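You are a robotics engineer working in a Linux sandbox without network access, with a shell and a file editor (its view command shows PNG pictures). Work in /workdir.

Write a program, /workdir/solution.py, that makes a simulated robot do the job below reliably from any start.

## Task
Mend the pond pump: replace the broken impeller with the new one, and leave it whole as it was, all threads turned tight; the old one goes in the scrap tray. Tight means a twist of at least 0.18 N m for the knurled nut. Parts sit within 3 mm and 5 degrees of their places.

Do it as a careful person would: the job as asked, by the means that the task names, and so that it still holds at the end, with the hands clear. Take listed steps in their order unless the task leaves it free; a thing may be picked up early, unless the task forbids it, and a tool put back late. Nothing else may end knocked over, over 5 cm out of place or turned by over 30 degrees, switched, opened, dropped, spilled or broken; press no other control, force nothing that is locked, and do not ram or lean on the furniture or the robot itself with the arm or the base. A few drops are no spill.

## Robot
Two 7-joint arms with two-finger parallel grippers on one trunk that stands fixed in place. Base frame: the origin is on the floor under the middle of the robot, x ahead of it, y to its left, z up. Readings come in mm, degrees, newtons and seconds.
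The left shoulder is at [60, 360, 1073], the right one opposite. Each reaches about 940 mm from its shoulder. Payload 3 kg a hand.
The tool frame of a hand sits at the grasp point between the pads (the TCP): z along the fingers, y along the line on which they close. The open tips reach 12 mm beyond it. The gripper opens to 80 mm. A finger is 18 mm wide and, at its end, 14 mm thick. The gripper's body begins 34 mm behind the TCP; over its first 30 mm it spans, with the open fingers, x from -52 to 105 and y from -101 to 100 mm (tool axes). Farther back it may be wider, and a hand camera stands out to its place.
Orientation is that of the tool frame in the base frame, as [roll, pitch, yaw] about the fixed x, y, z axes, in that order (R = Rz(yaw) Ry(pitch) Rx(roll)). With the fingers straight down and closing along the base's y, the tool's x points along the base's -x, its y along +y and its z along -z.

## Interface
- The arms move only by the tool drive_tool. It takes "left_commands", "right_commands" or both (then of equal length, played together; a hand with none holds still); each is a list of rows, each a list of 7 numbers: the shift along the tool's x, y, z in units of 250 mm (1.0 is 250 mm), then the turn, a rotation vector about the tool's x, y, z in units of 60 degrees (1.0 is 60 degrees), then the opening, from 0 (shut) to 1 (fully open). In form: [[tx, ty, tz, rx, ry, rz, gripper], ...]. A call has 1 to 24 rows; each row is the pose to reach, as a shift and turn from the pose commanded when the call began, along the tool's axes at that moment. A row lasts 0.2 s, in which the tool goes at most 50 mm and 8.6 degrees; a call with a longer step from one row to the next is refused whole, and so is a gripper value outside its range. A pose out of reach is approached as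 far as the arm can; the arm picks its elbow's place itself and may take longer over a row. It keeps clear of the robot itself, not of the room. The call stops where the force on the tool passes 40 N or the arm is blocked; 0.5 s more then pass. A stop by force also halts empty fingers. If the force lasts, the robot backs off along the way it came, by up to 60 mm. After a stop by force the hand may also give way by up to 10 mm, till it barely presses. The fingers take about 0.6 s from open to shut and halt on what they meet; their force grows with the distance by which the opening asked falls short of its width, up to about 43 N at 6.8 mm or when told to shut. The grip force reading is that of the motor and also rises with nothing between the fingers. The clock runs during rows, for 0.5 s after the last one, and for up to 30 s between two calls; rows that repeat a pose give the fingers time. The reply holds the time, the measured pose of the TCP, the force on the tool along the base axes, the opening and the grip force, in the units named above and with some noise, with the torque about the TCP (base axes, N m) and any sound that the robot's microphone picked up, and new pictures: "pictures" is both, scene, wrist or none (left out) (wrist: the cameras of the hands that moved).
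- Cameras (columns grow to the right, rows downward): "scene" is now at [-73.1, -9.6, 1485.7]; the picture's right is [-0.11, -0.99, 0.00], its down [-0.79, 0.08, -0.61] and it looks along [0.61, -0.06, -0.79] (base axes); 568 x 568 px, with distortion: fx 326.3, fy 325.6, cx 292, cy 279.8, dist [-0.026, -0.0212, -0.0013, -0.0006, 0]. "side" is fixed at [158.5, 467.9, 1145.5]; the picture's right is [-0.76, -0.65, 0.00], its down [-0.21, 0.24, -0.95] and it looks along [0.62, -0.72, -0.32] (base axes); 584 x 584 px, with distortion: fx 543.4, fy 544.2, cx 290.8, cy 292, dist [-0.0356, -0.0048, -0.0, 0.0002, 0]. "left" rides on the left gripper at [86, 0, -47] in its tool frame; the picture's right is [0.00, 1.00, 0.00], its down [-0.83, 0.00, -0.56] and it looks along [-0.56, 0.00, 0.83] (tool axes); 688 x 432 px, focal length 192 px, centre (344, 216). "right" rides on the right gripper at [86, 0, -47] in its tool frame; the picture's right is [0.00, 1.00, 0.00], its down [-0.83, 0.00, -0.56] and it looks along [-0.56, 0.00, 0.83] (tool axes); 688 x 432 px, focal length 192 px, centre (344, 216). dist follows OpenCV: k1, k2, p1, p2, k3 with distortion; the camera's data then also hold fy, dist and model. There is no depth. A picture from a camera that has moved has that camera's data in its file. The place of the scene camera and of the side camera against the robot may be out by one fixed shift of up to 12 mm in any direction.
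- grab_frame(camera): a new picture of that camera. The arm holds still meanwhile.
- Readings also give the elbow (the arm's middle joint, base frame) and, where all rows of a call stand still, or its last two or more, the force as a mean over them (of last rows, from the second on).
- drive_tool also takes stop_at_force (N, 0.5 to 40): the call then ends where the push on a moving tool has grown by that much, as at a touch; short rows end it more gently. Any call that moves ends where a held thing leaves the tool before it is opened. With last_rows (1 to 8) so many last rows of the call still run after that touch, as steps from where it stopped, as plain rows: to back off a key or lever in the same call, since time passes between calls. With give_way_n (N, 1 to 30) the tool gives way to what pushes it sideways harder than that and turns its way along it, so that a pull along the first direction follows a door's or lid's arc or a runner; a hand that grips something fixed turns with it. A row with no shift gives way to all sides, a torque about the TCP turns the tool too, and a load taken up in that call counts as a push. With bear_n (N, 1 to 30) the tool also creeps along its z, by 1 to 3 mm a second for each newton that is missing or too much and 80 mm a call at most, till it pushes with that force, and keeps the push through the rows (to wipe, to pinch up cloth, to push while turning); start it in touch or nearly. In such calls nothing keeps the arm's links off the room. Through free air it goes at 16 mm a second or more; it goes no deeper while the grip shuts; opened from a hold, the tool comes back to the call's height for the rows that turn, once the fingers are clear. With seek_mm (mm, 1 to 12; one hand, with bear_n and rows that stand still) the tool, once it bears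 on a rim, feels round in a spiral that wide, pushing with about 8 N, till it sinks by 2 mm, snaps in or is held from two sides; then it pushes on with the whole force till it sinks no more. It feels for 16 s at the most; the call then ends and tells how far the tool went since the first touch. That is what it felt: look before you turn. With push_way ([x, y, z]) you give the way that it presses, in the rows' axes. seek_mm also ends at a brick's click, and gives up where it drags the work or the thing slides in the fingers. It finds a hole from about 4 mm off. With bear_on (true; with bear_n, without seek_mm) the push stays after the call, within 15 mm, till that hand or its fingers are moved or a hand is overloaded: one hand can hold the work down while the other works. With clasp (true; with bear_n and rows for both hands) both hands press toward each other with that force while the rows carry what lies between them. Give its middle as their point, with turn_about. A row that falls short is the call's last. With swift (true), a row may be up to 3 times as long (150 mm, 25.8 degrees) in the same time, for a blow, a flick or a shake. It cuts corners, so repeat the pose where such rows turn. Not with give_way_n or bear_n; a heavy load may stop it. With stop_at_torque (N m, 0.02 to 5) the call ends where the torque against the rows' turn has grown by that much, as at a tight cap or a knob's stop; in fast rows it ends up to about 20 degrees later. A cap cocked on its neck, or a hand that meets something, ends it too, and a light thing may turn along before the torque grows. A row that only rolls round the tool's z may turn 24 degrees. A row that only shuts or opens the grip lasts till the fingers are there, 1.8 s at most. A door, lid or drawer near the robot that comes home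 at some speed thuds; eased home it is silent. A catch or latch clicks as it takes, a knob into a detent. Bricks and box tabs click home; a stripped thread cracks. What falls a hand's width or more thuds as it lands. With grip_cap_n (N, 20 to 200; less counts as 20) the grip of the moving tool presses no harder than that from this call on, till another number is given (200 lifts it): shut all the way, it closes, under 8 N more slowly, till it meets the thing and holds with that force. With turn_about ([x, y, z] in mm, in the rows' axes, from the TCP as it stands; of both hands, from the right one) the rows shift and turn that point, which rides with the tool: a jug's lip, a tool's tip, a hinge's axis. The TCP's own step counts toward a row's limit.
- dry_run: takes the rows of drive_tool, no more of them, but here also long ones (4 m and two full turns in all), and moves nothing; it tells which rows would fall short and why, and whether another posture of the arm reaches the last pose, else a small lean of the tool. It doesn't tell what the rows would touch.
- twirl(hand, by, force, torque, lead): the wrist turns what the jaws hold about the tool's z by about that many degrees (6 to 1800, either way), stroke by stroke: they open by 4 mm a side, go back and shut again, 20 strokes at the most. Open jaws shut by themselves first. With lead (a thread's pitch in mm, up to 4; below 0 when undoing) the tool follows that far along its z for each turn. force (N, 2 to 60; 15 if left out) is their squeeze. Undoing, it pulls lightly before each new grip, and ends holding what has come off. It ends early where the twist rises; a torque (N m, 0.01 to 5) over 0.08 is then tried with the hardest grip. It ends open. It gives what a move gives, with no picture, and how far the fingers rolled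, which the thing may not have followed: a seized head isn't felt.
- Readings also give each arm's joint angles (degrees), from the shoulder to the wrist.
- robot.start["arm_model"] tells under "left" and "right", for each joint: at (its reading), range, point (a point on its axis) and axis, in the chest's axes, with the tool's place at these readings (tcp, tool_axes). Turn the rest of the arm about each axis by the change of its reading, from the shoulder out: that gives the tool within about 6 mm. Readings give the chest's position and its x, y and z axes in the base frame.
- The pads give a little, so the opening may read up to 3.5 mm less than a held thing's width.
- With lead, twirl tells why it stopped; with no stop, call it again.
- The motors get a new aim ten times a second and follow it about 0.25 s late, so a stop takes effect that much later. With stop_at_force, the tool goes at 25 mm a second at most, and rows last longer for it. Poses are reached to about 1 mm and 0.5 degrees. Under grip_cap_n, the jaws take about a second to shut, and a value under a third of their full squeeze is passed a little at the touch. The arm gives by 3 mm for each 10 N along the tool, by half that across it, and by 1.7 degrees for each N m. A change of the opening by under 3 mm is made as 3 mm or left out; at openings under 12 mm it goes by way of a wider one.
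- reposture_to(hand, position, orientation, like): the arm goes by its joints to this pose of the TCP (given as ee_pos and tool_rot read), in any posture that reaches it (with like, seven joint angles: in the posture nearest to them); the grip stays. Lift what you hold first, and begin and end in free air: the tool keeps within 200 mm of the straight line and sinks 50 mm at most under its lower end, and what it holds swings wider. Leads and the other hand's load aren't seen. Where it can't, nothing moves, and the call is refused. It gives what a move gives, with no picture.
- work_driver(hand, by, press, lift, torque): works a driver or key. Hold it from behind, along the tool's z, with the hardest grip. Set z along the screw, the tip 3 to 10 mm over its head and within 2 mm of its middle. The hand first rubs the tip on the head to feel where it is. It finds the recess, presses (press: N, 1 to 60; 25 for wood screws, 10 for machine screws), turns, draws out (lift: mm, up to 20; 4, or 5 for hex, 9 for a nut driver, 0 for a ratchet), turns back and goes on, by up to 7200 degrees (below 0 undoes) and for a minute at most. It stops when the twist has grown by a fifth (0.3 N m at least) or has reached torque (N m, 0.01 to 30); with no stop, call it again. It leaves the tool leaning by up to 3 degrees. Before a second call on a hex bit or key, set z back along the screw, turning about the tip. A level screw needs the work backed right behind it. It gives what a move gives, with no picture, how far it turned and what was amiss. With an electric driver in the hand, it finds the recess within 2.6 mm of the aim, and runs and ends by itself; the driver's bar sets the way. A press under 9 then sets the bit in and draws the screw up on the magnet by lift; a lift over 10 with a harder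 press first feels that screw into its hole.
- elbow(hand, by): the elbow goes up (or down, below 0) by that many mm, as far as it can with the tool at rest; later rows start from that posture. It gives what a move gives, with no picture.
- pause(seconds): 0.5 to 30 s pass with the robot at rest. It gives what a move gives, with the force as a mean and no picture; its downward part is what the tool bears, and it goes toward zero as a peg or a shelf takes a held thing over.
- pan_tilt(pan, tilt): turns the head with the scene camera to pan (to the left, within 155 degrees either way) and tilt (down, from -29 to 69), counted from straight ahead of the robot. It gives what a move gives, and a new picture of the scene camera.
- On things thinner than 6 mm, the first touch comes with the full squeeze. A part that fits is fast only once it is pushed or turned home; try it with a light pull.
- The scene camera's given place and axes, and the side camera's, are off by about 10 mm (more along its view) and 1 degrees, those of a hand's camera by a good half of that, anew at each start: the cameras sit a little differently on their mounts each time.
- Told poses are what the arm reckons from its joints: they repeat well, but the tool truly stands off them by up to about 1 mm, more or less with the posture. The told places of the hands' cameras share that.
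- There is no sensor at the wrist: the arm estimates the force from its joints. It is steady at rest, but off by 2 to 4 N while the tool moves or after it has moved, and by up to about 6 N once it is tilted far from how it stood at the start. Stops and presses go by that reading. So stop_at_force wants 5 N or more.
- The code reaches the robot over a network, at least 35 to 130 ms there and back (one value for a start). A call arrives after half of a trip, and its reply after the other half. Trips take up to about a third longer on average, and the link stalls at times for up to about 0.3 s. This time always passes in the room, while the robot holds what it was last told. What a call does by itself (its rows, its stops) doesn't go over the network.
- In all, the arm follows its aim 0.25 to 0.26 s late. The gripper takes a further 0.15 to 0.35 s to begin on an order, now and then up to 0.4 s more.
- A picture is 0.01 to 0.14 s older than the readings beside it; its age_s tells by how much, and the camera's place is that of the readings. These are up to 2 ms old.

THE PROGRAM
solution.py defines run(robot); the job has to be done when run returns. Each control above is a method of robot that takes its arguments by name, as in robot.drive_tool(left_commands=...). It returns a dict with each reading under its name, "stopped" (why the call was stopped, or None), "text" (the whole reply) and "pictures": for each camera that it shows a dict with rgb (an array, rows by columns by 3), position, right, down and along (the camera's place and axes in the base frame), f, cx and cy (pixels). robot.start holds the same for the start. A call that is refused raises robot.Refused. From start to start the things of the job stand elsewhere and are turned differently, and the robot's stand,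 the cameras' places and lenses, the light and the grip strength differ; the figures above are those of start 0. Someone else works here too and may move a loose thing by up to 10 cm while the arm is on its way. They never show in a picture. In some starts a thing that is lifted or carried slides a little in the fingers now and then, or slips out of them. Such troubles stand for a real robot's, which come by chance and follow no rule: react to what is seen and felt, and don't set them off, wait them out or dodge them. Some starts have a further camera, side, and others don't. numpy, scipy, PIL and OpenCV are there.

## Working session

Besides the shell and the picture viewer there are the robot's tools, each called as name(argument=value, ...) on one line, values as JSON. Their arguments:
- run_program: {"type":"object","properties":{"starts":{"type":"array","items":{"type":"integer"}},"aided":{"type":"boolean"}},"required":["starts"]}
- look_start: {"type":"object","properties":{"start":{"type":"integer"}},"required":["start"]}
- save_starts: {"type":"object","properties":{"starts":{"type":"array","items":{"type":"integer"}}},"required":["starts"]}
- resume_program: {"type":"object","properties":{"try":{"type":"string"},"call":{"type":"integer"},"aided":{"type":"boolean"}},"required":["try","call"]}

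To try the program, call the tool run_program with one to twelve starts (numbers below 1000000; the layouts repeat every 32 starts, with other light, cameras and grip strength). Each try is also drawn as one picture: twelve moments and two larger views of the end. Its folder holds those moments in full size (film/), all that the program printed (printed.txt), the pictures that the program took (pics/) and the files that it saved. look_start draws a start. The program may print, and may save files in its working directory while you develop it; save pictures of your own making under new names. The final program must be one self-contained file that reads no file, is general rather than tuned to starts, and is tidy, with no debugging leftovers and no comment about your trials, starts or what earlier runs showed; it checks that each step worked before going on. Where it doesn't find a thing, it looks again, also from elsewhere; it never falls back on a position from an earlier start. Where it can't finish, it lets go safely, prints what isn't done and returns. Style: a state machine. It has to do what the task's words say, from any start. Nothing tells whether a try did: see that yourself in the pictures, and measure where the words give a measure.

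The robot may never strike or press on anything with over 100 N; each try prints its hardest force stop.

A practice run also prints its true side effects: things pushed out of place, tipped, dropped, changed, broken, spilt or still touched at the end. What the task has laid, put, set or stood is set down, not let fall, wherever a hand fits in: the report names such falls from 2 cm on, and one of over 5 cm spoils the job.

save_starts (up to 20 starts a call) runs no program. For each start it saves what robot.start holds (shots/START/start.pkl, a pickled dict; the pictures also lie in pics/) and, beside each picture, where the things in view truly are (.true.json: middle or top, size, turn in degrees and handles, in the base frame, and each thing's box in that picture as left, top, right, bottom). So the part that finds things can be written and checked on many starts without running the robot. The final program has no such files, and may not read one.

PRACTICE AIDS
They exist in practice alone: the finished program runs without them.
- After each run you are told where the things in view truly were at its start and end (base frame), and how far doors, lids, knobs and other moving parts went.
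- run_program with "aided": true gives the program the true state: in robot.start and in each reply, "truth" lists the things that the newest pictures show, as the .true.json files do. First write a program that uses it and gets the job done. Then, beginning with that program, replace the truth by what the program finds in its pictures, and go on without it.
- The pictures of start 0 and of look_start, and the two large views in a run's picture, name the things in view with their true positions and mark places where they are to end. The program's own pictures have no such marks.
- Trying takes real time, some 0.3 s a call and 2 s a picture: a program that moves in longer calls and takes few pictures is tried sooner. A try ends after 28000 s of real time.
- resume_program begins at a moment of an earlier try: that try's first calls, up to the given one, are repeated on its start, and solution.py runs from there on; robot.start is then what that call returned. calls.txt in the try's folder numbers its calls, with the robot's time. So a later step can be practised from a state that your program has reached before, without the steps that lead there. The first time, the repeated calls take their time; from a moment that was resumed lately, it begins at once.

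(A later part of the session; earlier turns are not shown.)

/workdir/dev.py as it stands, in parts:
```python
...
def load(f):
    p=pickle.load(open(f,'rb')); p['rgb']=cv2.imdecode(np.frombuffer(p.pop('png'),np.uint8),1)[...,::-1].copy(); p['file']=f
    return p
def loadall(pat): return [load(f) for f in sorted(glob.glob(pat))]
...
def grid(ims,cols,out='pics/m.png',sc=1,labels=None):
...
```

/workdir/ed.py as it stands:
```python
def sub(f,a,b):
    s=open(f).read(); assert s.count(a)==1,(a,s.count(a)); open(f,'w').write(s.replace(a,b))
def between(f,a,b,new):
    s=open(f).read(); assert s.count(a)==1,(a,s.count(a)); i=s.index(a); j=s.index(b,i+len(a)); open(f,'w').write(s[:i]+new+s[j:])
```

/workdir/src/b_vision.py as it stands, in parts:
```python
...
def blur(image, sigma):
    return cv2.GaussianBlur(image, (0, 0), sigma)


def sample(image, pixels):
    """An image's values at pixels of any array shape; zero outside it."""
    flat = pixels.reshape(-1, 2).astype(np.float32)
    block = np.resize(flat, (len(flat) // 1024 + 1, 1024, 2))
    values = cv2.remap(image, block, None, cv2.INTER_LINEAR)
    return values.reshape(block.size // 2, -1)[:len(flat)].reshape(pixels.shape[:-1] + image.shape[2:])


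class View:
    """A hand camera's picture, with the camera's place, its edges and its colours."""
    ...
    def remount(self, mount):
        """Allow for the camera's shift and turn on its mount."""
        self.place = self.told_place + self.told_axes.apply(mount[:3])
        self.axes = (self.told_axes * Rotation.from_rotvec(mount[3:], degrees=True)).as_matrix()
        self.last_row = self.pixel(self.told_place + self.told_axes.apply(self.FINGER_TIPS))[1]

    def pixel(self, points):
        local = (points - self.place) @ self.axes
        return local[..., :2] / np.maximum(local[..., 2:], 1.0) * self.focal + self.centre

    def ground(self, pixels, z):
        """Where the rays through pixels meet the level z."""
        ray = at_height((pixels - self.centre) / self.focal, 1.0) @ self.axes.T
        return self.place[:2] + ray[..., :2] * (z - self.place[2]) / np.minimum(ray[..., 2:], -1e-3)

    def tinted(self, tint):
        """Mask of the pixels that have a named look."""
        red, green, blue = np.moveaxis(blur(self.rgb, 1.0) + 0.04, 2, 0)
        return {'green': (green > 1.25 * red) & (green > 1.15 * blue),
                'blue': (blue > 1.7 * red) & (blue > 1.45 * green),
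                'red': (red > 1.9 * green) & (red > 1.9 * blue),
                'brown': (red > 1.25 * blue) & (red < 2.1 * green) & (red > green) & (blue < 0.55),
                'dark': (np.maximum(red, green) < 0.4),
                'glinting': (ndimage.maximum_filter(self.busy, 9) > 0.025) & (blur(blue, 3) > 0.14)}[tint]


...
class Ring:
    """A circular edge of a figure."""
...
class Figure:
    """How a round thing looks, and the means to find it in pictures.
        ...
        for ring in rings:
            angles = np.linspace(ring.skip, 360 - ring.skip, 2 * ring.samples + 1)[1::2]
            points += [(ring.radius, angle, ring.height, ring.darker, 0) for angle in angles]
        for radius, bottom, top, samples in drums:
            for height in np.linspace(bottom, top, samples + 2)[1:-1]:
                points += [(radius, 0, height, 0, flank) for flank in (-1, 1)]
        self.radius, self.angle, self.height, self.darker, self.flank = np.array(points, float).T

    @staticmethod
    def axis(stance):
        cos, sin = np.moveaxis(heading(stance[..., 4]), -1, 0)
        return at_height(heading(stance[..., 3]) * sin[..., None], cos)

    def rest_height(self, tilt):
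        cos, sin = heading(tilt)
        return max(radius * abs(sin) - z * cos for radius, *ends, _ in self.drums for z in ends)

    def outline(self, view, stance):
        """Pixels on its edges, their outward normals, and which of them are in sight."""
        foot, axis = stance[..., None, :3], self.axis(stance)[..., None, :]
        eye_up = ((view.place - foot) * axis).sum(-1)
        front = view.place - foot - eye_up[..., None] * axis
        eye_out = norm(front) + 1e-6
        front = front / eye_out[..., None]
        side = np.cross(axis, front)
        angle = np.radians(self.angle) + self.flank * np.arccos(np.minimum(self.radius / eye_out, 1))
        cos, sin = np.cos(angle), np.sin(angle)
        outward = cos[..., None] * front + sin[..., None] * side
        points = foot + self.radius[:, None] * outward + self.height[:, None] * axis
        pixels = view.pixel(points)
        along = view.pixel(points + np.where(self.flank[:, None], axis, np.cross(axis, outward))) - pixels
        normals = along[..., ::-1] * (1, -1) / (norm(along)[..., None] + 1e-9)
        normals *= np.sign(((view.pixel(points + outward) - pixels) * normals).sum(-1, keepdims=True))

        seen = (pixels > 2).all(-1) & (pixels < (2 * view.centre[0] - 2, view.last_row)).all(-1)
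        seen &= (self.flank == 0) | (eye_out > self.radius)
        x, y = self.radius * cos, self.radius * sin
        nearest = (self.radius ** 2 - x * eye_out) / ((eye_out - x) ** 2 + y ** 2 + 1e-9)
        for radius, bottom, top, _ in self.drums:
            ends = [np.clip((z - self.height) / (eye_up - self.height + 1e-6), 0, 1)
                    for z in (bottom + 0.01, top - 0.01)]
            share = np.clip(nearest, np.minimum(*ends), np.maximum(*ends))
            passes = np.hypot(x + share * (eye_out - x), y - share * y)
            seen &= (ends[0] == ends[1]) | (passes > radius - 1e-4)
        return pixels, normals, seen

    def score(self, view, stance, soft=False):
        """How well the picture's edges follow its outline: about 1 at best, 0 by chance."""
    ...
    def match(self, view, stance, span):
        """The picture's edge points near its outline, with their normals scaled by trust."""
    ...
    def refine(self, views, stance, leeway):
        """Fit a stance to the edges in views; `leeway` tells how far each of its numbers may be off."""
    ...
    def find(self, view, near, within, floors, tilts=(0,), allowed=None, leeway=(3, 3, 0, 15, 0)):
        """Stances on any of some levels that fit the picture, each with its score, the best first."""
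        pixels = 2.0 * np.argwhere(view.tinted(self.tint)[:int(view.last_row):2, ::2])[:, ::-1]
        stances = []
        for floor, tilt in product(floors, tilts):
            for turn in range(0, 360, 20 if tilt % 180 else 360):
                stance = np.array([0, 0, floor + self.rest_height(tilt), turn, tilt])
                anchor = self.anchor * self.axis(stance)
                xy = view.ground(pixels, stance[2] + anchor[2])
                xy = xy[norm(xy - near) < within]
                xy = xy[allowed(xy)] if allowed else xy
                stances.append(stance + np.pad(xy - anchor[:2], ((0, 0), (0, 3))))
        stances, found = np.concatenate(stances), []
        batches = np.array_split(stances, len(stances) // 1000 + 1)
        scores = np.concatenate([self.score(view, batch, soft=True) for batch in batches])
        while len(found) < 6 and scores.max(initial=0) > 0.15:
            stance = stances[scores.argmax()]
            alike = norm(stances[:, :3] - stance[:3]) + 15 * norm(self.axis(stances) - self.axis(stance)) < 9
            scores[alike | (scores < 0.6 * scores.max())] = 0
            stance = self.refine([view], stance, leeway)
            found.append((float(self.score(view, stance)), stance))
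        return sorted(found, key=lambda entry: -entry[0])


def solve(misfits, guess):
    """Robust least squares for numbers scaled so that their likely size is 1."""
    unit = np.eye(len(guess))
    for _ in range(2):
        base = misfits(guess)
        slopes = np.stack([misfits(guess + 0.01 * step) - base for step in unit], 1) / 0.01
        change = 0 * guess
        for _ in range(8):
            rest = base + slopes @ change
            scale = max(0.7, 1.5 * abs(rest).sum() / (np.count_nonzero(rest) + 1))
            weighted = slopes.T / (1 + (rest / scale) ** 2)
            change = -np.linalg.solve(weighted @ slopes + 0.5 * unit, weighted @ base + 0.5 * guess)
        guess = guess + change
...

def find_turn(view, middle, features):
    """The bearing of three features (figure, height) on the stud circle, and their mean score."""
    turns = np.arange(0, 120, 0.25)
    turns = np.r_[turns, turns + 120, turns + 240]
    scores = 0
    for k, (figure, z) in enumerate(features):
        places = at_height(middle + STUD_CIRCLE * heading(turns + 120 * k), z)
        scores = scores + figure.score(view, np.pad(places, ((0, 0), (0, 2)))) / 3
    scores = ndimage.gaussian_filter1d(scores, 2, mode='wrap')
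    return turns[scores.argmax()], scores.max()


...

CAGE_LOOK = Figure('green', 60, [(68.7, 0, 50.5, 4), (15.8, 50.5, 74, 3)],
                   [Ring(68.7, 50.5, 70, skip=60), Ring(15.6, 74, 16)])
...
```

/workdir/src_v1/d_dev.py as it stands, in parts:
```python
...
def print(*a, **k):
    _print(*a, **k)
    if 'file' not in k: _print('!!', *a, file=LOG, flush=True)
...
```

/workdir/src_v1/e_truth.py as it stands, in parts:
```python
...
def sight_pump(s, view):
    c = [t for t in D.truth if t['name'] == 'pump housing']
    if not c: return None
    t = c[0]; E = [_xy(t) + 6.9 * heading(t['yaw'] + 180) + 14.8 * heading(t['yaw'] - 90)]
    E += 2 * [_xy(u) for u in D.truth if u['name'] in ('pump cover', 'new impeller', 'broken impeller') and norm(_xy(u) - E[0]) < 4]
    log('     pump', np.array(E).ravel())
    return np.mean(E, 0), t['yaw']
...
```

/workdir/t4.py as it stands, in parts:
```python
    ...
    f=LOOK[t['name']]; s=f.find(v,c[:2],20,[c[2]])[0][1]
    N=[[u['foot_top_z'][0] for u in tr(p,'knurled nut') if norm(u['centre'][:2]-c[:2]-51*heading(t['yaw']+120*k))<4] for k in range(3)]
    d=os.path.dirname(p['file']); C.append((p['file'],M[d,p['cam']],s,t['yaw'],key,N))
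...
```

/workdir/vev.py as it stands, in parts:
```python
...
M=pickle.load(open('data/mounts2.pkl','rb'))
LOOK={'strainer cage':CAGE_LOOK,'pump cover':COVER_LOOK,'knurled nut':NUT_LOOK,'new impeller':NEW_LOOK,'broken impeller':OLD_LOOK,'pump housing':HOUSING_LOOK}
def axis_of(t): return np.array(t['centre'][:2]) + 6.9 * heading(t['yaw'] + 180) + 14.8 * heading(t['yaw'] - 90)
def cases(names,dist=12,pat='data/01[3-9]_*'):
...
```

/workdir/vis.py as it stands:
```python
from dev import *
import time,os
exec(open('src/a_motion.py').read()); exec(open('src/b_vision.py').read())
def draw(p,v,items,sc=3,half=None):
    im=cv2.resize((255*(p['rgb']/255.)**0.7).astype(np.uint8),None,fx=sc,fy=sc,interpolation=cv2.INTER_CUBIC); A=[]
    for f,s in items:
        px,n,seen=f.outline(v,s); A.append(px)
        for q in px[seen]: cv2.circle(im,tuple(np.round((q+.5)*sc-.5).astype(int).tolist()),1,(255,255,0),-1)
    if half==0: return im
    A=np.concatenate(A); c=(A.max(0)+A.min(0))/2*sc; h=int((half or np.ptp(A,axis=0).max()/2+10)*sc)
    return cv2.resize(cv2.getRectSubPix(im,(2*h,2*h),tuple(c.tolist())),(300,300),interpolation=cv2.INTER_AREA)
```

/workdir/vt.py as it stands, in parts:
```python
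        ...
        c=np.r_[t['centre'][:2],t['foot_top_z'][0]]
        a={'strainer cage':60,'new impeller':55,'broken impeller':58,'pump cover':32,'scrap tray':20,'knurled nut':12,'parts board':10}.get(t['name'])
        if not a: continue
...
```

```bash
cd /workdir && cat > src/a_motion.py <<'E'
"""Mend the pond pump: open it, swap the impeller, and close it tight again.

Lengths are in mm, angles in degrees, forces in N, all in the robot's base frame.
"""
from dataclasses import dataclass, field
from enum import Enum
from itertools import product

import cv2
import numpy as np
from scipy import ndimage
from scipy.spatial.transform import Rotation

TABLE = 740.0            # height of the table top
DECK = TABLE + 70.0      # top face of the pump housing
STUD_CIRCLE = 51.0
STUD_TOP = TABLE + 87.0
THREAD = 6.1             # turns of a nut on its stud, of 1 mm each
FINGER_TIP = 12.0        # beyond the TCP
SOFT_GRIP, HARD_GRIP = 20, 200
UP = np.array([0.0, 0.0, 1.0])


class Setback(Exception):
    """A step did not work; it is worth another try."""


# ---------------------------------------------------------------- geometry

def norm(v):
    return np.linalg.norm(v, axis=-1)


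def cos_sin(angle):
    return np.cos(np.radians(angle)), np.sin(np.radians(angle))


def heading(angle):
    return np.stack(cos_sin(angle), -1)


def bearing(v):
    return np.degrees(np.arctan2(v[..., 1], v[..., 0]))


def wrap(angle, period=360.0):
    return (angle + period / 2) % period - period / 2


def joined(vectors, *numbers):
    """Vectors with numbers added at their ends; both may be arrays of such."""
    columns = np.moveaxis(np.asarray(vectors, float), -1, 0)
    return np.stack(np.broadcast_arrays(*columns, *numbers), -1)


def axis_of(stance):
    """A stance is x, y, z, a bearing, and the tilt of an upright axis toward that bearing.

    For a part, the point is the middle of its underside. For a hand it is the TCP, the
    axis runs up along the fingers, and the bearing, its yaw, points away from its camera.
    """
    cos, sin = cos_sin(stance[..., 4])
    return joined(heading(stance[..., 3]) * sin[..., None], cos)


def tool_axes(pose):
    return Rotation.from_euler('ZY', pose[..., 3:5] + (0, 180), degrees=True)


def raised(pose, by):
    return pose + (0, 0, by, 0, 0)


def drawn_back(pose, by):
    return pose + by * joined(axis_of(pose), 0, 0)


def tip_depth(lean):
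    cos, sin = cos_sin(lean)
    return FINGER_TIP * cos + 9 * abs(sin)


def line(start, goal, step=40.0):
    """The rows from one pose to another, within the drive's limits."""
    way = goal - start
    only_spins = norm(way[:2]) < 1e-6 and abs(way[2]) < 1 and start[4] == goal[4] == 0
    rows = np.ceil(max(norm(way[:3]) / step, norm(way[3:]) / (24 if only_spins else 8)) - 1e-6)
    return list(np.linspace(start, goal, int(rows) + 1)[1:])


# ---------------------------------------------------------------- moving

class Arm:
    """Drives one arm by poses in the base frame."""

    REACH = 698.0   # from shoulder to wrist, nearly stretched

    def __init__(self, robot, side):
        self.robot, self.side, self.reply = robot, side, robot.start
        self.sign = 1 if side == 'left' else -1
        self.shoulder = np.array([60.0, 360.0 * self.sign, 1073.0])
        self.opening = 80.0
        self.mount = None        # the hand camera's offset from its told place
        self.aim = np.zeros(5)   # the pose last commanded
        self.take_stock()

    def reading(self, name):
        return np.array(self.reply[f'{self.side}_{name}'], float)

    @property
    def axes(self):
        return Rotation.from_euler('xyz', self.reading('tool_rot'), degrees=True)

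    @property
    def pose(self):
        place = self.reading('ee_pos')
        yaw, lean, _ = (self.axes * tool_axes(np.zeros(5))).as_euler('ZYX', degrees=True)
        middle = np.mean(self.yaw_range(place[:2]))
        return joined(place, middle + wrap(yaw - middle), lean)

    @property
    def gap(self):
        return float(self.reading('finger_gap'))

    @property
    def push(self):
        return self.reading('contact_force')[2]

    @property
    def twist(self):
        return self.reading('wrist_torque')[2]

    @property
    def contorted(self):
        return abs(self.reading('joint angles')[[0, 2, 4]]).max() > 105

    def heard(self, sound):
        return any(text.startswith('heard') and sound in text for text in self.reply['text'].splitlines())

    def outward(self, xy):
        return bearing(xy - self.shoulder[:2])

    def yaw_range(self, xy):
        middle = self.outward(xy) - 45 * self.sign
        return middle - 144, middle + 144

    def slack(self, pose):
        """How much farther the arm could stretch at a pose."""
        axis = axis_of(pose)
        way = pose[..., :3] + 207 * axis - self.shoulder
        return self.REACH - np.hypot((way * axis).sum(-1), norm(np.cross(way, axis)) - 88)

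    def nearest_to(self, xy, z):
        """The place next to xy that the upright hand gets to, well clear of the other arm."""
        xy = np.array([max(xy[0], 450), self.sign * max(self.sign * xy[1], -300)])
        for _ in range(3):
            xy += min(self.slack(joined(xy, z, 0, 0)), 0) * heading(self.outward(xy))
        return xy

    def call(self, control, **arguments):
        self.reply = getattr(self.robot, control)(**arguments)
        return self.reply['stopped'] or ('out of reach' if 'out of reach' in self.reply['text'] else None)

    def take_stock(self):
        """Go on from the measured pose, as the robot does after a stop."""
        self.aim, self.aim_axes = self.pose, self.axes

    def play(self, path, picture=False, **options):
        """Go through poses, one a row. Returns why the arm stopped early, if it did."""
        if (self.aim_axes.inv() * tool_axes(self.aim)).magnitude() > 1e-4:
            path = [self.aim] + path
        while path:
            back, rows = self.aim_axes.inv(), []
            for pose in path[:24]:
                spin = self.aim[3] - pose[3]
                if pose[4] == self.aim[4] == 0:
                    turn = spin * UP
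                elif abs(spin) < 150:
                    turn = (back * tool_axes(pose)).as_rotvec(degrees=True)
                else:
                    break
                shift = back.apply(pose[:3] - self.aim[:3])
                rows.append(np.r_[shift / 250, turn / 60, self.opening / 80].tolist())
            goal, path = path[len(rows) - 1], path[len(rows):]
            if picture and not path:
                options['pictures'] = 'wrist'
            stopped = self.call('drive_tool', **{f'{self.side}_commands': rows}, **options)
            if not stopped:
                self.aim, self.aim_axes = goal.copy(), tool_axes(goal)
                continue
            if "row's line" in self.reply['text'] and np.allclose(np.delete(goal - self.aim, 2), 0):
                self.aim = raised(self.aim, self.pose[2] - self.aim[2])
            else:
                self.take_stock()
            return stopped
        return None

    def go(self, goal, step=40.0, wait=0, **options):
        """Go straight to a pose, by at most `step` a row, and stay there for `wait` rows."""
        return self.play(line(self.aim, goal, step) + [goal] * wait, **options)

    def rise(self, by, **options):
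        return self.go(raised(self.aim, by), **options)

    def jaws(self, opening, grip=HARD_GRIP):
        self.opening = opening
        self.play([self.aim], grip_cap_n=grip)

    def feel_down(self, z, slack):
        """Sink gently to a touch, expected within `slack` of z. Returns how far over z it came."""
        for _ in range(3):
            before = self.pose[2]
            stopped = self.rise(z - slack - 4 - self.aim[2], step=3, stop_at_force=7)
            if not stopped or self.pose[2] < z + slack or self.pose[2] > before - 0.7 or 'left the' in stopped:
                break
        return self.pose[2] - z

    def reckon(self):
        """In free air and at rest: draw the reckoned aim toward the measured pose."""
        error = self.pose - self.aim
        self.aim = self.aim + error * (1, 1, 1, 1, 0) * (1.0 if norm(error) > 2.5 else 0.3)
        self.aim_axes = tool_axes(self.aim)

    def unwind(self, pose):
        """Go to a pose high in the air by the joints, into the plain posture with the elbow on top."""
        like = [-self.sign * self.outward(pose[:2]), 10, 0, 110, 0, 55, 0]
        try:
            self.call('reposture_to', hand=self.side, position=pose[:3].tolist(), like=[float(q) for q in like],
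                      orientation=tool_axes(pose).as_euler('xyz', degrees=True).tolist())
            self.take_stock()
        except self.robot.Refused:
            self.go(pose)
E
python3 - <<'E'
from ed import *
f='src/b_vision.py'
s=open(f).read()
a=s.index("    @staticmethod\n    def axis"); b=s.index("    def rest_height"); s=s[:a]+s[b:]
s=s.replace("self.axis(","axis_of(").replace("cos, sin = heading(tilt)","cos, sin = cos_sin(tilt)").replace("at_height(","joined(")
a=s.index("def find_turn("); b=s.index("CAGE_LOOK =")
s=s[:a]+'''def find_turn(views, middle, features):
    """The bearing of three features (figure, height) on the stud circle, and their mean score."""
    turns = np.arange(0, 360, 0.2)
    scores = np.mean([figure.score(view, joined(middle + STUD_CIRCLE * heading(turns + 120 * k), z, 0, 0))
                      for view in views for k, (figure, z) in enumerate(features)], 0)
    scores = ndimage.gaussian_filter1d(scores, 2.5, mode='wrap')
    return turns[scores.argmax()], scores.max()


def find_mount(figure, sightings, stance, doubt):
    """A camera's shift and turn on its mount, from views of one upright thing and its stance in each.

    The thing truly has the given stance, give or take `doubt` sideways.
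    """
    views, stances = zip(*sightings)
    start = np.r_[np.zeros(6), stance]
    leeway, change = np.array([5, 5, 5, 0.6, 0.6, 0.6, doubt, doubt, 0, 0, 0]), np.zeros(11)

    def misfits(change):
        numbers = start + change * leeway
        for view in views:
            view.remount(numbers[:6])
        return figure.misfits(views, numbers[6:], matches)

    for _ in range(3):
        matches = [figure.match(view, seen, 2.5) for view, seen in zip(views, stances)]
        change = solve(misfits, change)
        misfits(change)
        stances = [(start + change * leeway)[6:]] * len(views)
    if np.mean([figure.score(view, stances[0]) for view in views]) < 0.5:
        raise Setback('the views of the pump do not agree')
    return (change * leeway)[:6], stances[0]


class TableMap:
    """Where the table top is, and where it is bare."""

    CELL = 4.0
    GRID = np.stack(np.meshgrid(np.arange(250, 1100, CELL), np.arange(-900, 1000, CELL)), -1)

    def __init__(self, view, pump):
        patches, _ = ndimage.label(self.from_above(view, 'bare', TABLE))
        nearby = patches[(norm(self.GRID - pump) < 220) & (patches > 0)]
        if len(nearby) < 1500:
            raise Setback('the table is not to be seen')
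        bare = (patches == np.bincount(nearby).argmax()).astype(np.uint8)
        top = cv2.fillConvexPoly(np.zeros_like(bare), cv2.convexHull(cv2.findNonZero(bare)), 1)
        self.room = self.CELL * ndimage.distance_transform_edt(bare)
        self.inland = self.CELL * ndimage.distance_transform_edt(top)

    def from_above(self, view, tint, z):
        mask = view.tinted(tint)[:int(view.last_row)].astype(np.float32)
        return sample(mask, view.pixel(joined(self.GRID, z))) > 0.5

    def at(self, layer, xy):
        return sample(layer, (xy - self.GRID[0, 0]) / self.CELL)

    def find_tray(self, view):
        """The middle of the red tray, or None."""
        red = ndimage.binary_closing(self.from_above(view, 'red', TABLE + 18) & (self.inland > 10), iterations=2)
        outlines, _ = cv2.findContours(red.astype(np.uint8), cv2.RETR_EXTERNAL, cv2.CHAIN_APPROX_NONE)
        for outline in sorted(outlines, key=cv2.contourArea, reverse=True):
            middle, sides, _ = cv2.minAreaRect(outline)
            inside = cv2.fillConvexPoly(np.zeros(red.shape, np.uint8), cv2.convexHull(outline), 1)
            if 90 < min(sides) * self.CELL and max(sides) * self.CELL < 210 and red[inside > 0].mean() > 0.5:
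                return self.GRID[0, 0] + self.CELL * np.array(middle)
        return None


'''+s[b:]
s=s.replace("""                'dark': (""","""                'bare': (self.busy < 0.03) & (darkest > 0.4) & (brightest < 1.4 * darkest),
                'dark': (""")
s=s.replace("""        red, green, blue = np.moveaxis(blur(self.rgb, 1.0) + 0.04, 2, 0)
""","""        red, green, blue = colours = np.moveaxis(blur(self.rgb, 1.0) + 0.04, 2, 0)
        darkest, brightest = colours.min(0), colours.max(0)
""")
s=s.replace('''        return sorted(found, key=lambda entry: -entry[0])
''','''        return sorted(found, key=lambda entry: -entry[0])

    def hunt(self, views, near, within, allowed):
        """Like find, but at any height and lying in any way, judged by the two views that show it best."""
        found = []
        for view in views:
            for _, stance in self.find(view, near, within, (TABLE, DECK), self.rests, allowed):
                ray = stance[:3] + self.anchor * axis_of(stance) - view.place
                rises = np.arange(TABLE, DECK + 45, 1.5) + self.rest_height(stance[4]) - stance[2]
                trials = stance + rises[:, None] * joined(ray / ray[2], 0, 0)
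                stance = trials[sum(self.score(other, trials, soft=True) for other in views).argmax()]
                stance = self.refine(views, stance, (2, 2, 2, 8, 8 if stance[4] % 180 else 0))
                found.append((np.mean(sorted(self.score(other, stance) for other in views)[-2:]), stance))
        return sorted((entry for entry in found if allowed(entry[1][:2])), key=lambda entry: -entry[0])
''')
s=s[:s.index("CAGE_LOOK =")]+'''# ---------------------------------------------------------------- the parts

CAGE_LOOK = Figure('green', 55, [(68.7, 0, 50.5, 4), (15.8, 50.5, 74, 3)],
                   [Ring(68.7, 50.5, 70, skip=60), Ring(15.6, 74, 16)], rests=(0, 15, 35))
COVER_LOOK = Figure('dark', 32, [(63.7, 0, 5.7, 0), (15, 5.7, 32, 3)],
                    [Ring(63.7, 5.7, 60), Ring(15, 32, 16), Ring(10.6, 32, 30, darker=1)], rests=(0, 15, 35))
HOUSING_LOOK = Figure('dark', 70, [(64.1, 0, 69.7, 0)],
                      [Ring(64.1, 69.7, 60), Ring(32.5, 70.4, 50), Ring(28.5, 70.4, 20)])
NUT_LOOK = Figure('glinting', 12, [(7, 0, 7, 2), (12.5, 7, 16.6, 4)],
                  [Ring(12.5, 16.6, 28), Ring(12.5, 7, 16), Ring(7, 0, 12),
                   Ring(3, 17, 16, darker=1), Ring(3, 0, 12, darker=1)], rests=(0, 49, 90, 180))
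NEW_LOOK, OLD_LOOK = (Figure(tint, 55, [(10, 0, 35, 8), (23, 35, 37, 0), (7, 37, 67, 8)],
                             [Ring(10, 0, 16), Ring(23, 37, 36), Ring(7, 67, 16)], rests=(0, 70, 125))
                      for tint in ('blue', 'brown'))
STUD_LOOK = Figure('glinting', 8, [(3, 0, 10.4, 6)], [Ring(2.5, 11, 12), Ring(3.5, 0, 12)])
HOLE_LOOK = Figure('dark', 0, [], [Ring(3.7, 0, 16, darker=1)])


@dataclass(frozen=True)
class Shape:
    """Measures for handling a round part; heights count from its underside."""
    radius: float
    height: float
    grip: float      # height of the TCP in a grip from above
    hold: float      # height of the point to take it by when it lies over
    width: float     # finger gap in a grip
    opening: float   # finger gap for coming and going
    seat: float      # where its underside lies in the whole pump
    lead_in: float   # how far over its seat it first can touch


CAGE = Shape(70, 75, 69, 67, 31, 56, TABLE + 62, 42)
COVER = Shape(64, 32, 24, 24, 29, 44, DECK, 21)
NUT = Shape(13, 17, 18, 12, 25, 33, DECK + 6, 11)
IMPELLER = Shape(23, 68, 64, 62, 13, 34, TABLE + 22, 48)


@dataclass(eq=False)
class Part:
    """What is known of one part."""
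    name: str
    shape: Shape
    figure: Figure
    where: str = 'pump'        # pump, table, hand, tray or lost
    stance: np.ndarray = None
    spot: np.ndarray = None    # the place on the table that is kept free for it
    bad_grips: list = field(default_factory=list)

    def __post_init__(self):
        self.stance = np.array([0, 0, self.shape.seat, 0, 0], float)

    @property
    def xy(self):
        return (self.stance[:3] + self.figure.anchor * axis_of(self.stance))[:2]

    @property
    def floor(self):
        return self.stance[2] - self.figure.rest_height(self.stance[4])

    def bulk(self, stance):
        """Upright cylinders (x, y, radius, top) that enclose it at a stance."""
        cos, sin = np.abs(cos_sin(stance[4]))
        for radius, bottom, top, _ in self.figure.drums:
            x, y, z = stance[:3] + (bottom + top) / 2 * axis_of(stance)
            half = (top - bottom) / 2
            yield x, y, np.hypot(radius, half * sin) + 1, z + half * cos + radius * sin + 1
'''
open(f,'w').write(s)
E
cat > t7.py <<'E'
from vev import *
ims=[]
for d,cam in M:
    if '014' not in d: continue
    P=loadall(d+'/v00[123]*.pkl'); p=[q for q in P if q['cam']==cam][0]; v=View(p,M[d,cam])
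    T=sum([q['truth'] for q in P],[]); g=lambda n:np.array([t for t in T if t['name']==n and 'centre' in t][0]['centre'][:2])
    t0=time.time(); r=CAGE_LOOK.find(View(p),np.array([700.,100]),600,[802]); t1=time.time()
    tm=TableMap(v,g('strainer cage')); ty=tm.find_tray(v); t2=time.time()
    n=NEW_LOOK.find(v,g('strainer cage'),700,[TABLE],NEW_LOOK.rests,lambda xy:tm.at(tm.inland,xy)>0)
    print(d[9:],cam[0],'cage',[(round(a,2),round(norm(b[:2]-g('strainer cage')))) for a,b in r[:3]],'tray',ty is not None and ty-g('scrap tray'),'new',[(round(a,2),round(norm(b[:2]-g('new impeller'))),int(b[4])) for a,b in n[:3]],'%.1f %.1f %.1f'%(t1-t0,t2-t1,time.time()-t2))
    im=(np.sqrt(sample(v.rgb,v.pixel(joined(tm.GRID,TABLE))).clip(0,1))*200).astype(np.uint8); im[...,1]+=((tm.room>0)*50).astype(np.uint8); im[(tm.inland>0)&(tm.inland<5)]=(255,255,0)
    ims.append(im.transpose(1,0,2)[::-1,::-1])
grid(ims,3)
E
python3 t7.py
```

```text
start0 r cage [(0.6, 15), (0.59, 16), (0.56, 16)] tray [-1.72 -1.04] new [(0.71, 8, 0), (0.39, 66, 125)] 0.2 0.1 0.1
start1 l cage [(0.81, 10), (0.81, 10), (0.81, 9)] tray [-4. -1.] new [(0.67, 4, 0)] 0.2 0.1 0.1
start13 l cage [(0.74, 17), (0.74, 18), (0.69, 11)] tray [-1. -2.] new [(0.65, 12, 70), (0.64, 3, 0), (0.63, 1, 0)] 0.2 0.1 0.2
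start2 l cage [(0.53, 25), (0.51, 19)] tray [ 4. -4.] new [(0.56, 37, 70), (0.5, 3, 0), (0.5, 10, 70)] 0.2 0.1 0.2
start22 r cage [(0.34, 8), (0.34, 124), (0.24, 99)] tray [-6.  4.] new [(0.55, 20, 70), (0.54, 34, 0), (0.49, 15, 70)] 0.2 0.1 0.2
start24 r cage [(0.66, 17), (0.66, 16), (0.46, 11)] tray [-3.15  0.23] new [(0.64, 11, 70), (0.62, 16, 70), (0.62, 8, 70)] 0.2 0.1 0.2
start26 l cage [(0.55, 22), (0.53, 21), (0.43, 27)] tray [ 0.32 -0.94] new [(0.61, 2, 0), (0.52, 36, 70), (0.48, 13, 70)] 0.2 0.1 0.2
start26 r cage [(0.69, 9), (0.69, 9), (0.68, 11)] tray [-2.65 -0.41] new [(0.64, 5, 0), (0.64, 6, 0), (0.56, 6, 70)] 0.2 0.1 0.2
start3 r cage [(0.37, 6), (0.34, 9), (0.31, 136)] tray [-4.59  2.99] new [(0.56, 3, 0), (0.56, 14, 70), (0.37, 60, 125)] 0.2 0.1 0.1
start4 l cage [(0.78, 6), (0.78, 4), (0.73, 1)] tray [-8.  2.] new [(0.66, 11, 70), (0.66, 1, 0), (0.65, 1, 0)] 0.2 0.1 0.2
start5 l cage [(0.61, 22), (0.57, 22), (0.57, 23)] tray [ 1.36 -3.14] new [(0.6, 9, 70), (0.58, 6, 0), (0.58, 6, 70)] 0.2 0.1 0.2
start7 r cage [(0.3, 22), (0.26, 17), (0.26, 29)] tray [0. 4.] new [(0.65, 6, 0), (0.61, 9, 70), (0.43, 63, 125)] 0.2 0.1 0.1
start9 l cage [(0.49, 53), (0.4, 15), (0.32, 147)] tray [-2.  0.] new [(0.44, 64, 125), (0.43, 65, 125), (0.27, 61, 0)] 0.2 0.1 0.1
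start9 r cage [(0.54, 36), (0.52, 33), (0.5, 38)] tray [-7.86 -1.99] new [(0.64, 4, 0), (0.63, 8, 0), (0.6, 17, 70)] 0.2 0.1 0.2
```

View /workdir/pics/m.png

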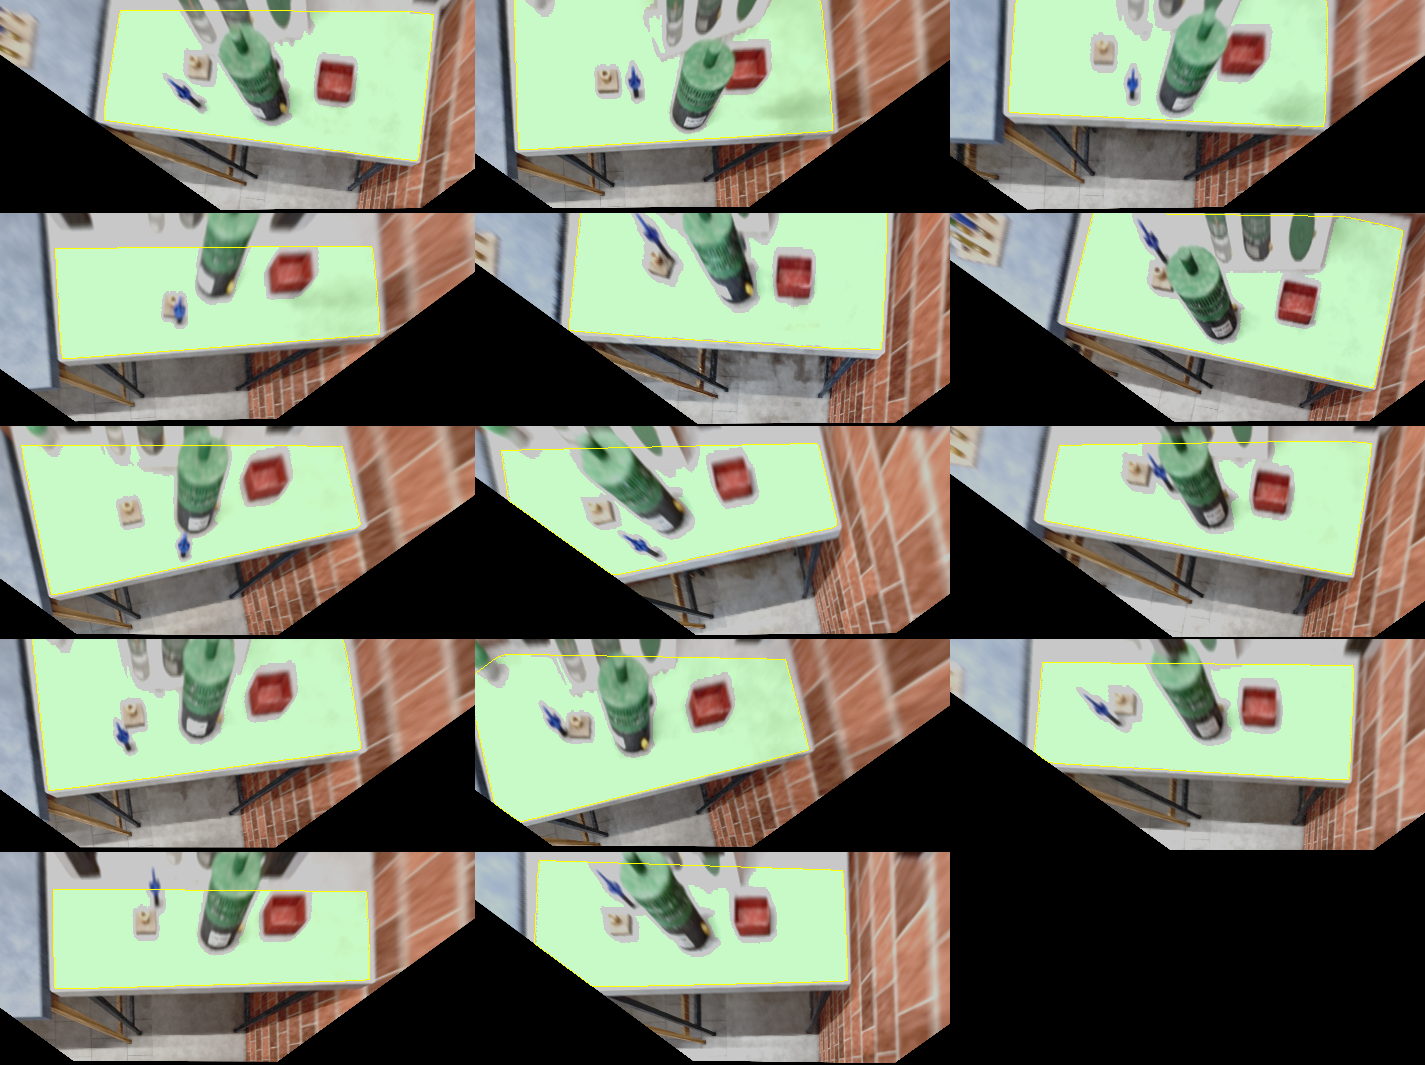

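```bash
cd /workdir && cat > src/c_job.py <<'E'


# ---------------------------------------------------------------- planning

@dataclass
class Move:
    """One way to take a part from where it is to another place."""
    cost: float
    arm: Arm = None
    grip: np.ndarray = None     # the hand's pose for taking it
    leave: np.ndarray = None    # the hand's pose for leaving it
    stance: np.ndarray = None   # the part's stance then


def hand_points(poses, opening):
    """Points round the underside of the gripper's body, camera and fingers at each pose."""
    half = opening / 2
    body = product((-52, -10, 32), np.linspace(-101, 101, 7), [-34])
    camera = product((70, 105), (-30, 0, 30), [-34])
    knuckles = product([0], (-half - 35, half + 35), [-15])
    tips = product((-9, 9), (-half - 15, -half, half, half + 15), [FINGER_TIP])
    outline = np.array([*body, *camera, *knuckles, *tips])
    return poses[:, None, :3] + outline @ tool_axes(poses).inv().as_matrix()


def crowding(points, things):
    """By how much each set of points comes nearer than 15 mm to upright cylinders, in all."""
    beside = norm(points[..., None, :2] - things[:, :2]) - things[:, 2]
    above = 2 * (points[..., None, 2] - things[:, 3])
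    return np.maximum(15 - np.maximum(beside, above).min(-2), 0).sum(-1)


class Scene:
    """What stands where, and the choice of places and grips among it."""

    def __init__(self):
        self.cage = Part('strainer cage', CAGE, CAGE_LOOK)
        self.cover = Part('pump cover', COVER, COVER_LOOK)
        self.nuts = [Part('knurled nut', NUT, NUT_LOOK) for _ in range(3)]
        self.old = Part('broken impeller', IMPELLER, OLD_LOOK)
        self.new = Part('new impeller', IMPELLER, NEW_LOOK, 'lost')
        self.parts = [self.cage, self.cover, *self.nuts, self.old, self.new]
        self.table = self.tray = None
        self.pump = self.home = self.bench = None   # where the pump is, belongs and is worked on
        self.stud_turn, self.home_turn = 0.0, None
        self.fitter = None                          # the arm that works on the pump
        self.bumps = []                             # things felt but not seen

    def seat_of(self, part):
        """A part's stance in the whole pump."""
        xy = self.pump
        if part.shape is NUT:
            xy = xy + STUD_CIRCLE * heading(self.stud_turn + 120 * self.nuts.index(part))
        return joined(xy, part.shape.seat, self.stud_turn, 0)

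    def move_pump(self, xy):
        self.pump = xy
        for part in self.parts:
            if part.where == 'pump':
                part.stance = raised(self.seat_of(part), part.stance[2] - part.shape.seat)

    def pump_look(self):
        """The figure that the pump shows from above, and the height of its underside."""
        for part in (self.cage, self.cover):
            if part.where == 'pump':
                return part.figure, part.stance[2]
        return HOUSING_LOOK, TABLE

    def pump_track(self):
        return np.vstack([self.pump, np.linspace(self.home, self.bench, 4)])

    def in_the_way(self, part):
        return norm(self.pump_track() - part.xy).min() < 95 + part.shape.radius

    def things(self, but=None, planned=False):
        """What stands on the table (or is planned to), as upright cylinders x, y, radius, top."""
        things = [(*self.seat_of(nut)[:2], 4, STUD_TOP) for nut in self.nuts] + self.bumps
        for xy in self.pump_track() if planned else [self.pump]:
            things += [(*xy, 70, DECK + 25 * planned), (*xy, 100, DECK - 15)]
        if self.tray is not None:
            things.append((*self.tray, 80, TABLE + 30))
        for part in self.parts:
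            if part is not but and part.where in ('pump', 'table', 'tray'):
                things += part.bulk(part.stance)
            if part is not but and planned and part.spot is not None:
                in_passing = part.shape is IMPELLER   # it needs its place, but only for a moment
                things += part.bulk(joined(part.spot, TABLE - part.shape.height * in_passing, 0, 0))
        return np.array(things)

    def grips(self, part, stance, leans):
        """The poses that take a part at a stance, with the fingers closing across its axis."""
        turn, tilt = stance[3:]
        spacing = 180 if tilt % 180 else 30 if part is self.cover else 15
        attitudes = np.array(list(product(turn % spacing + np.arange(-360, 360, spacing), leans)))
        point = stance[:3] + (part.shape.hold if tilt else part.shape.grip) * axis_of(stance)
        poses = joined(point, *attitudes.T)
        lowest = stance[2] - part.figure.rest_height(tilt) + tip_depth(poses[:, 4]) + 1.5
        return drawn_back(poses, np.maximum(lowest - point[2], 0)[:, None] / axis_of(poses)[:, 2:])

    def effort(self, arm, part, poses, things):
        """How awkward each pose of the open hand is; infinite if the arm cannot take it."""
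        low, high = arm.yaw_range(poses[:, :2])
        points = hand_points(poses, part.shape.opening + 6)
        possible = ((arm.slack(poses) >= 0) & (low <= poses[:, 3]) & (poses[:, 3] <= high)
                    & (points[..., 2].min(1) > TABLE + 1))
        effort = np.full(len(poses), np.inf)
        effort[possible] = abs(poses[possible, 4]) + 3 * crowding(points[possible], things)
        return effort

    def plan(self, arm, part, goal, may_lean=True):
        """The handiest move of a part to a stance, or to as upright a stance there as can be had."""
        turn, tilt = part.stance[3:]
        leans = np.arange(-48, 61, 4) if tilt else np.arange(0, 43 if may_lean else 1, 6)
        grips, things = self.grips(part, part.stance, leans), self.things(part)
        costs = self.effort(arm, part, grips, things) + 0.03 * abs(grips[:, 3] - arm.aim[3])
        for bad in part.bad_grips:
            costs += np.maximum(30 - 0.5 * norm(grips - bad), 0)
        spins = np.arange(-180, 181, 30)
        if part is self.cover and part.where != 'pump' and goal[2] == DECK:
            spins = wrap(goal[3] - turn, 120) + np.arange(-240, 241, 120)
        best = Move(np.inf)
        for cost, grip in sorted(zip(costs, grips), key=lambda option: option[0]):
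            if cost >= best.cost:
                break
            side = np.sign(grip[4] - 10 if tilt == 180 else cos_sin(grip[3] - turn)[0])
            spin, left = np.array(list(product(spins, np.arange(0, max(tilt - 25, 1), 4)))).T
            stances = joined(goal[:2], goal[2] + np.vectorize(part.figure.rest_height)(left),
                             grip[3] + spin + 90 * (1 - side) if tilt else turn + spin, left)
            leaves = joined(np.zeros(3), grip[3] + spin, grip[4] - side * (tilt - left))
            foot = tool_axes(grip).inv().apply(part.stance[:3] - grip[:3])
            leaves[:, :3] = stances[:, :3] - tool_axes(leaves).apply(foot)
            totals = cost + self.effort(arm, part, leaves, things) + 0.15 * abs(spin) + 4 * left
            totals[(leaves[:, 4] < -48) | (leaves[:, 4] > 60)] = np.inf
            k = totals.argmin()
            if totals[k] < best.cost:
                best = Move(totals[k], arm, grip, leaves[k], stances[k])
        return best

    def free_spot(self, part, also=None, toward=None):
        """Choose and keep a clear place for a part, in easy reach of the fitter. Returns its stance there.

        With `also`, that arm has to reach it too, on the part's way from or to `toward`.
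        """
        def effort_at(other, xy):
            poses = self.grips(other, joined(xy, TABLE, 0, 0), [0])
            return self.effort(self.fitter, other, poses, self.things(other, planned=True)).min()

        shape, table = part.shape, self.table
        spots = table.GRID[::2, ::2][table.room[::2, ::2] > shape.radius]
        poses = joined(spots, TABLE + shape.grip, 0, 0)
        things = self.things(part, planned=True)
        room = (norm(spots[:, None] - things[:, :2]) - things[:, 2]).min(1) - shape.radius
        inland = table.at(table.inland, spots)
        cost = norm(spots - (self.bench if part.spot is None else part.spot))
        cost += 3 * np.maximum(40 - room, 0) + 3 * np.maximum(40 - table.at(table.room, spots), 0)
        cost += 1.5 * np.maximum(130 - inland, 0)
        if also:
            cost += 4 * np.maximum(20 - also.slack(poses), 0)
        if toward is not None:
            cost += 0.3 * norm(spots - toward)
        usable = (room > 12) & (inland > 35) & (self.fitter.slack(poses) > 10)
        others = [(p, p.xy if p.spot is None else p.spot) for p in self.parts
                  if p is not part and (p.where == 'table' or p.spot is not None)]
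        part.spot = None
        limits = [(p, xy, max(effort_at(p, xy), 15)) for p, xy in others]
        for part.spot in spots[usable][np.argsort(cost[usable])]:
            if all(effort_at(p, xy) <= limit + 1
                   for p, xy, limit in [(part, part.spot, 15)] + limits if norm(xy - part.spot) < 220):
                return joined(part.spot, TABLE, 0, 0)
        part.spot = None
        raise Setback(f'there is no free place for the {part.name}')

    def plan_places(self, arms):
        """Choose where the pump is worked on and where its parts wait."""
        fitter, z = self.fitter, TABLE + IMPELLER.grip
        outward = heading(fitter.outward(self.pump))
        farthest_nut = joined(self.pump + STUD_CIRCLE * outward, NUT.seat + NUT.grip, 0, 0)
        short = 20 - fitter.slack(farthest_nut)
        self.bench = self.pump - (short if short > 8 else 0) * outward
        for part in self.parts:
            part.spot = None
        self.free_spot(self.cover)
        for part, far_end in ((self.old, self.tray), (self.new, self.new.xy)):
            there = joined(far_end, z, 0, 0)
            if fitter.slack(there) < 0:
                self.free_spot(part, max(arms, key=lambda arm: arm.slack(there)), far_end)
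        for part in (*self.nuts, self.cage):
            self.free_spot(part)

    def safe_levels(self, poses, opening, load, load_foot):
        """For each pose of the hand, the least height at which it and its load clear everything."""
        points, things = hand_points(poses, opening), self.things()
        margins = np.full(points.shape[1], 16.0)
        if load:
            middle = poses[:, :3] + tool_axes(poses).apply(load_foot)
            points = np.concatenate([points, middle[:, None]], 1)
            margins = np.r_[margins, 10 + load.shape.radius]
        near = norm(points[..., None, :2] - things[:, :2]) - things[:, 2] < margins[:, None]
        tops = np.where(near, things[:, 3], TABLE).max(-1)
        if self.table:
            unknown = (self.table.at(self.table.room, points[..., :2]) < margins - 8)
            tops = np.maximum(tops, TABLE + 32 * unknown)
        return poses[:, 2] + (tops + 10 - points[..., 2]).max(-1)


# ---------------------------------------------------------------- looking and handling

class Worker(Scene):
    """The skills that the job is made of."""

    SURE = 0.5      # the least score of a figure that is really there
    LIKELY = 0.3    # a score that is worth a closer look

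    def __init__(self, robot):
        super().__init__()
        self.robot = robot
        self.arms = [Arm(robot, 'left'), Arm(robot, 'right')]
        self.arm = None                # the arm now at work; the other rests
        self.held = None
        self.held_foot = np.zeros(3)   # the middle of the held part's underside, in tool axes

    # ---- getting about

    def use(self, arm):
        if arm is not self.arm:
            self.rest()
            self.arm = arm
            arm.unwind(self.ready_pose())
        elif arm.contorted:
            self.travel(self.ready_pose())
            arm.unwind(self.ready_pose())
        if arm.mount is None and arm is not self.fitter:
            self.calibrate(doubt=1)

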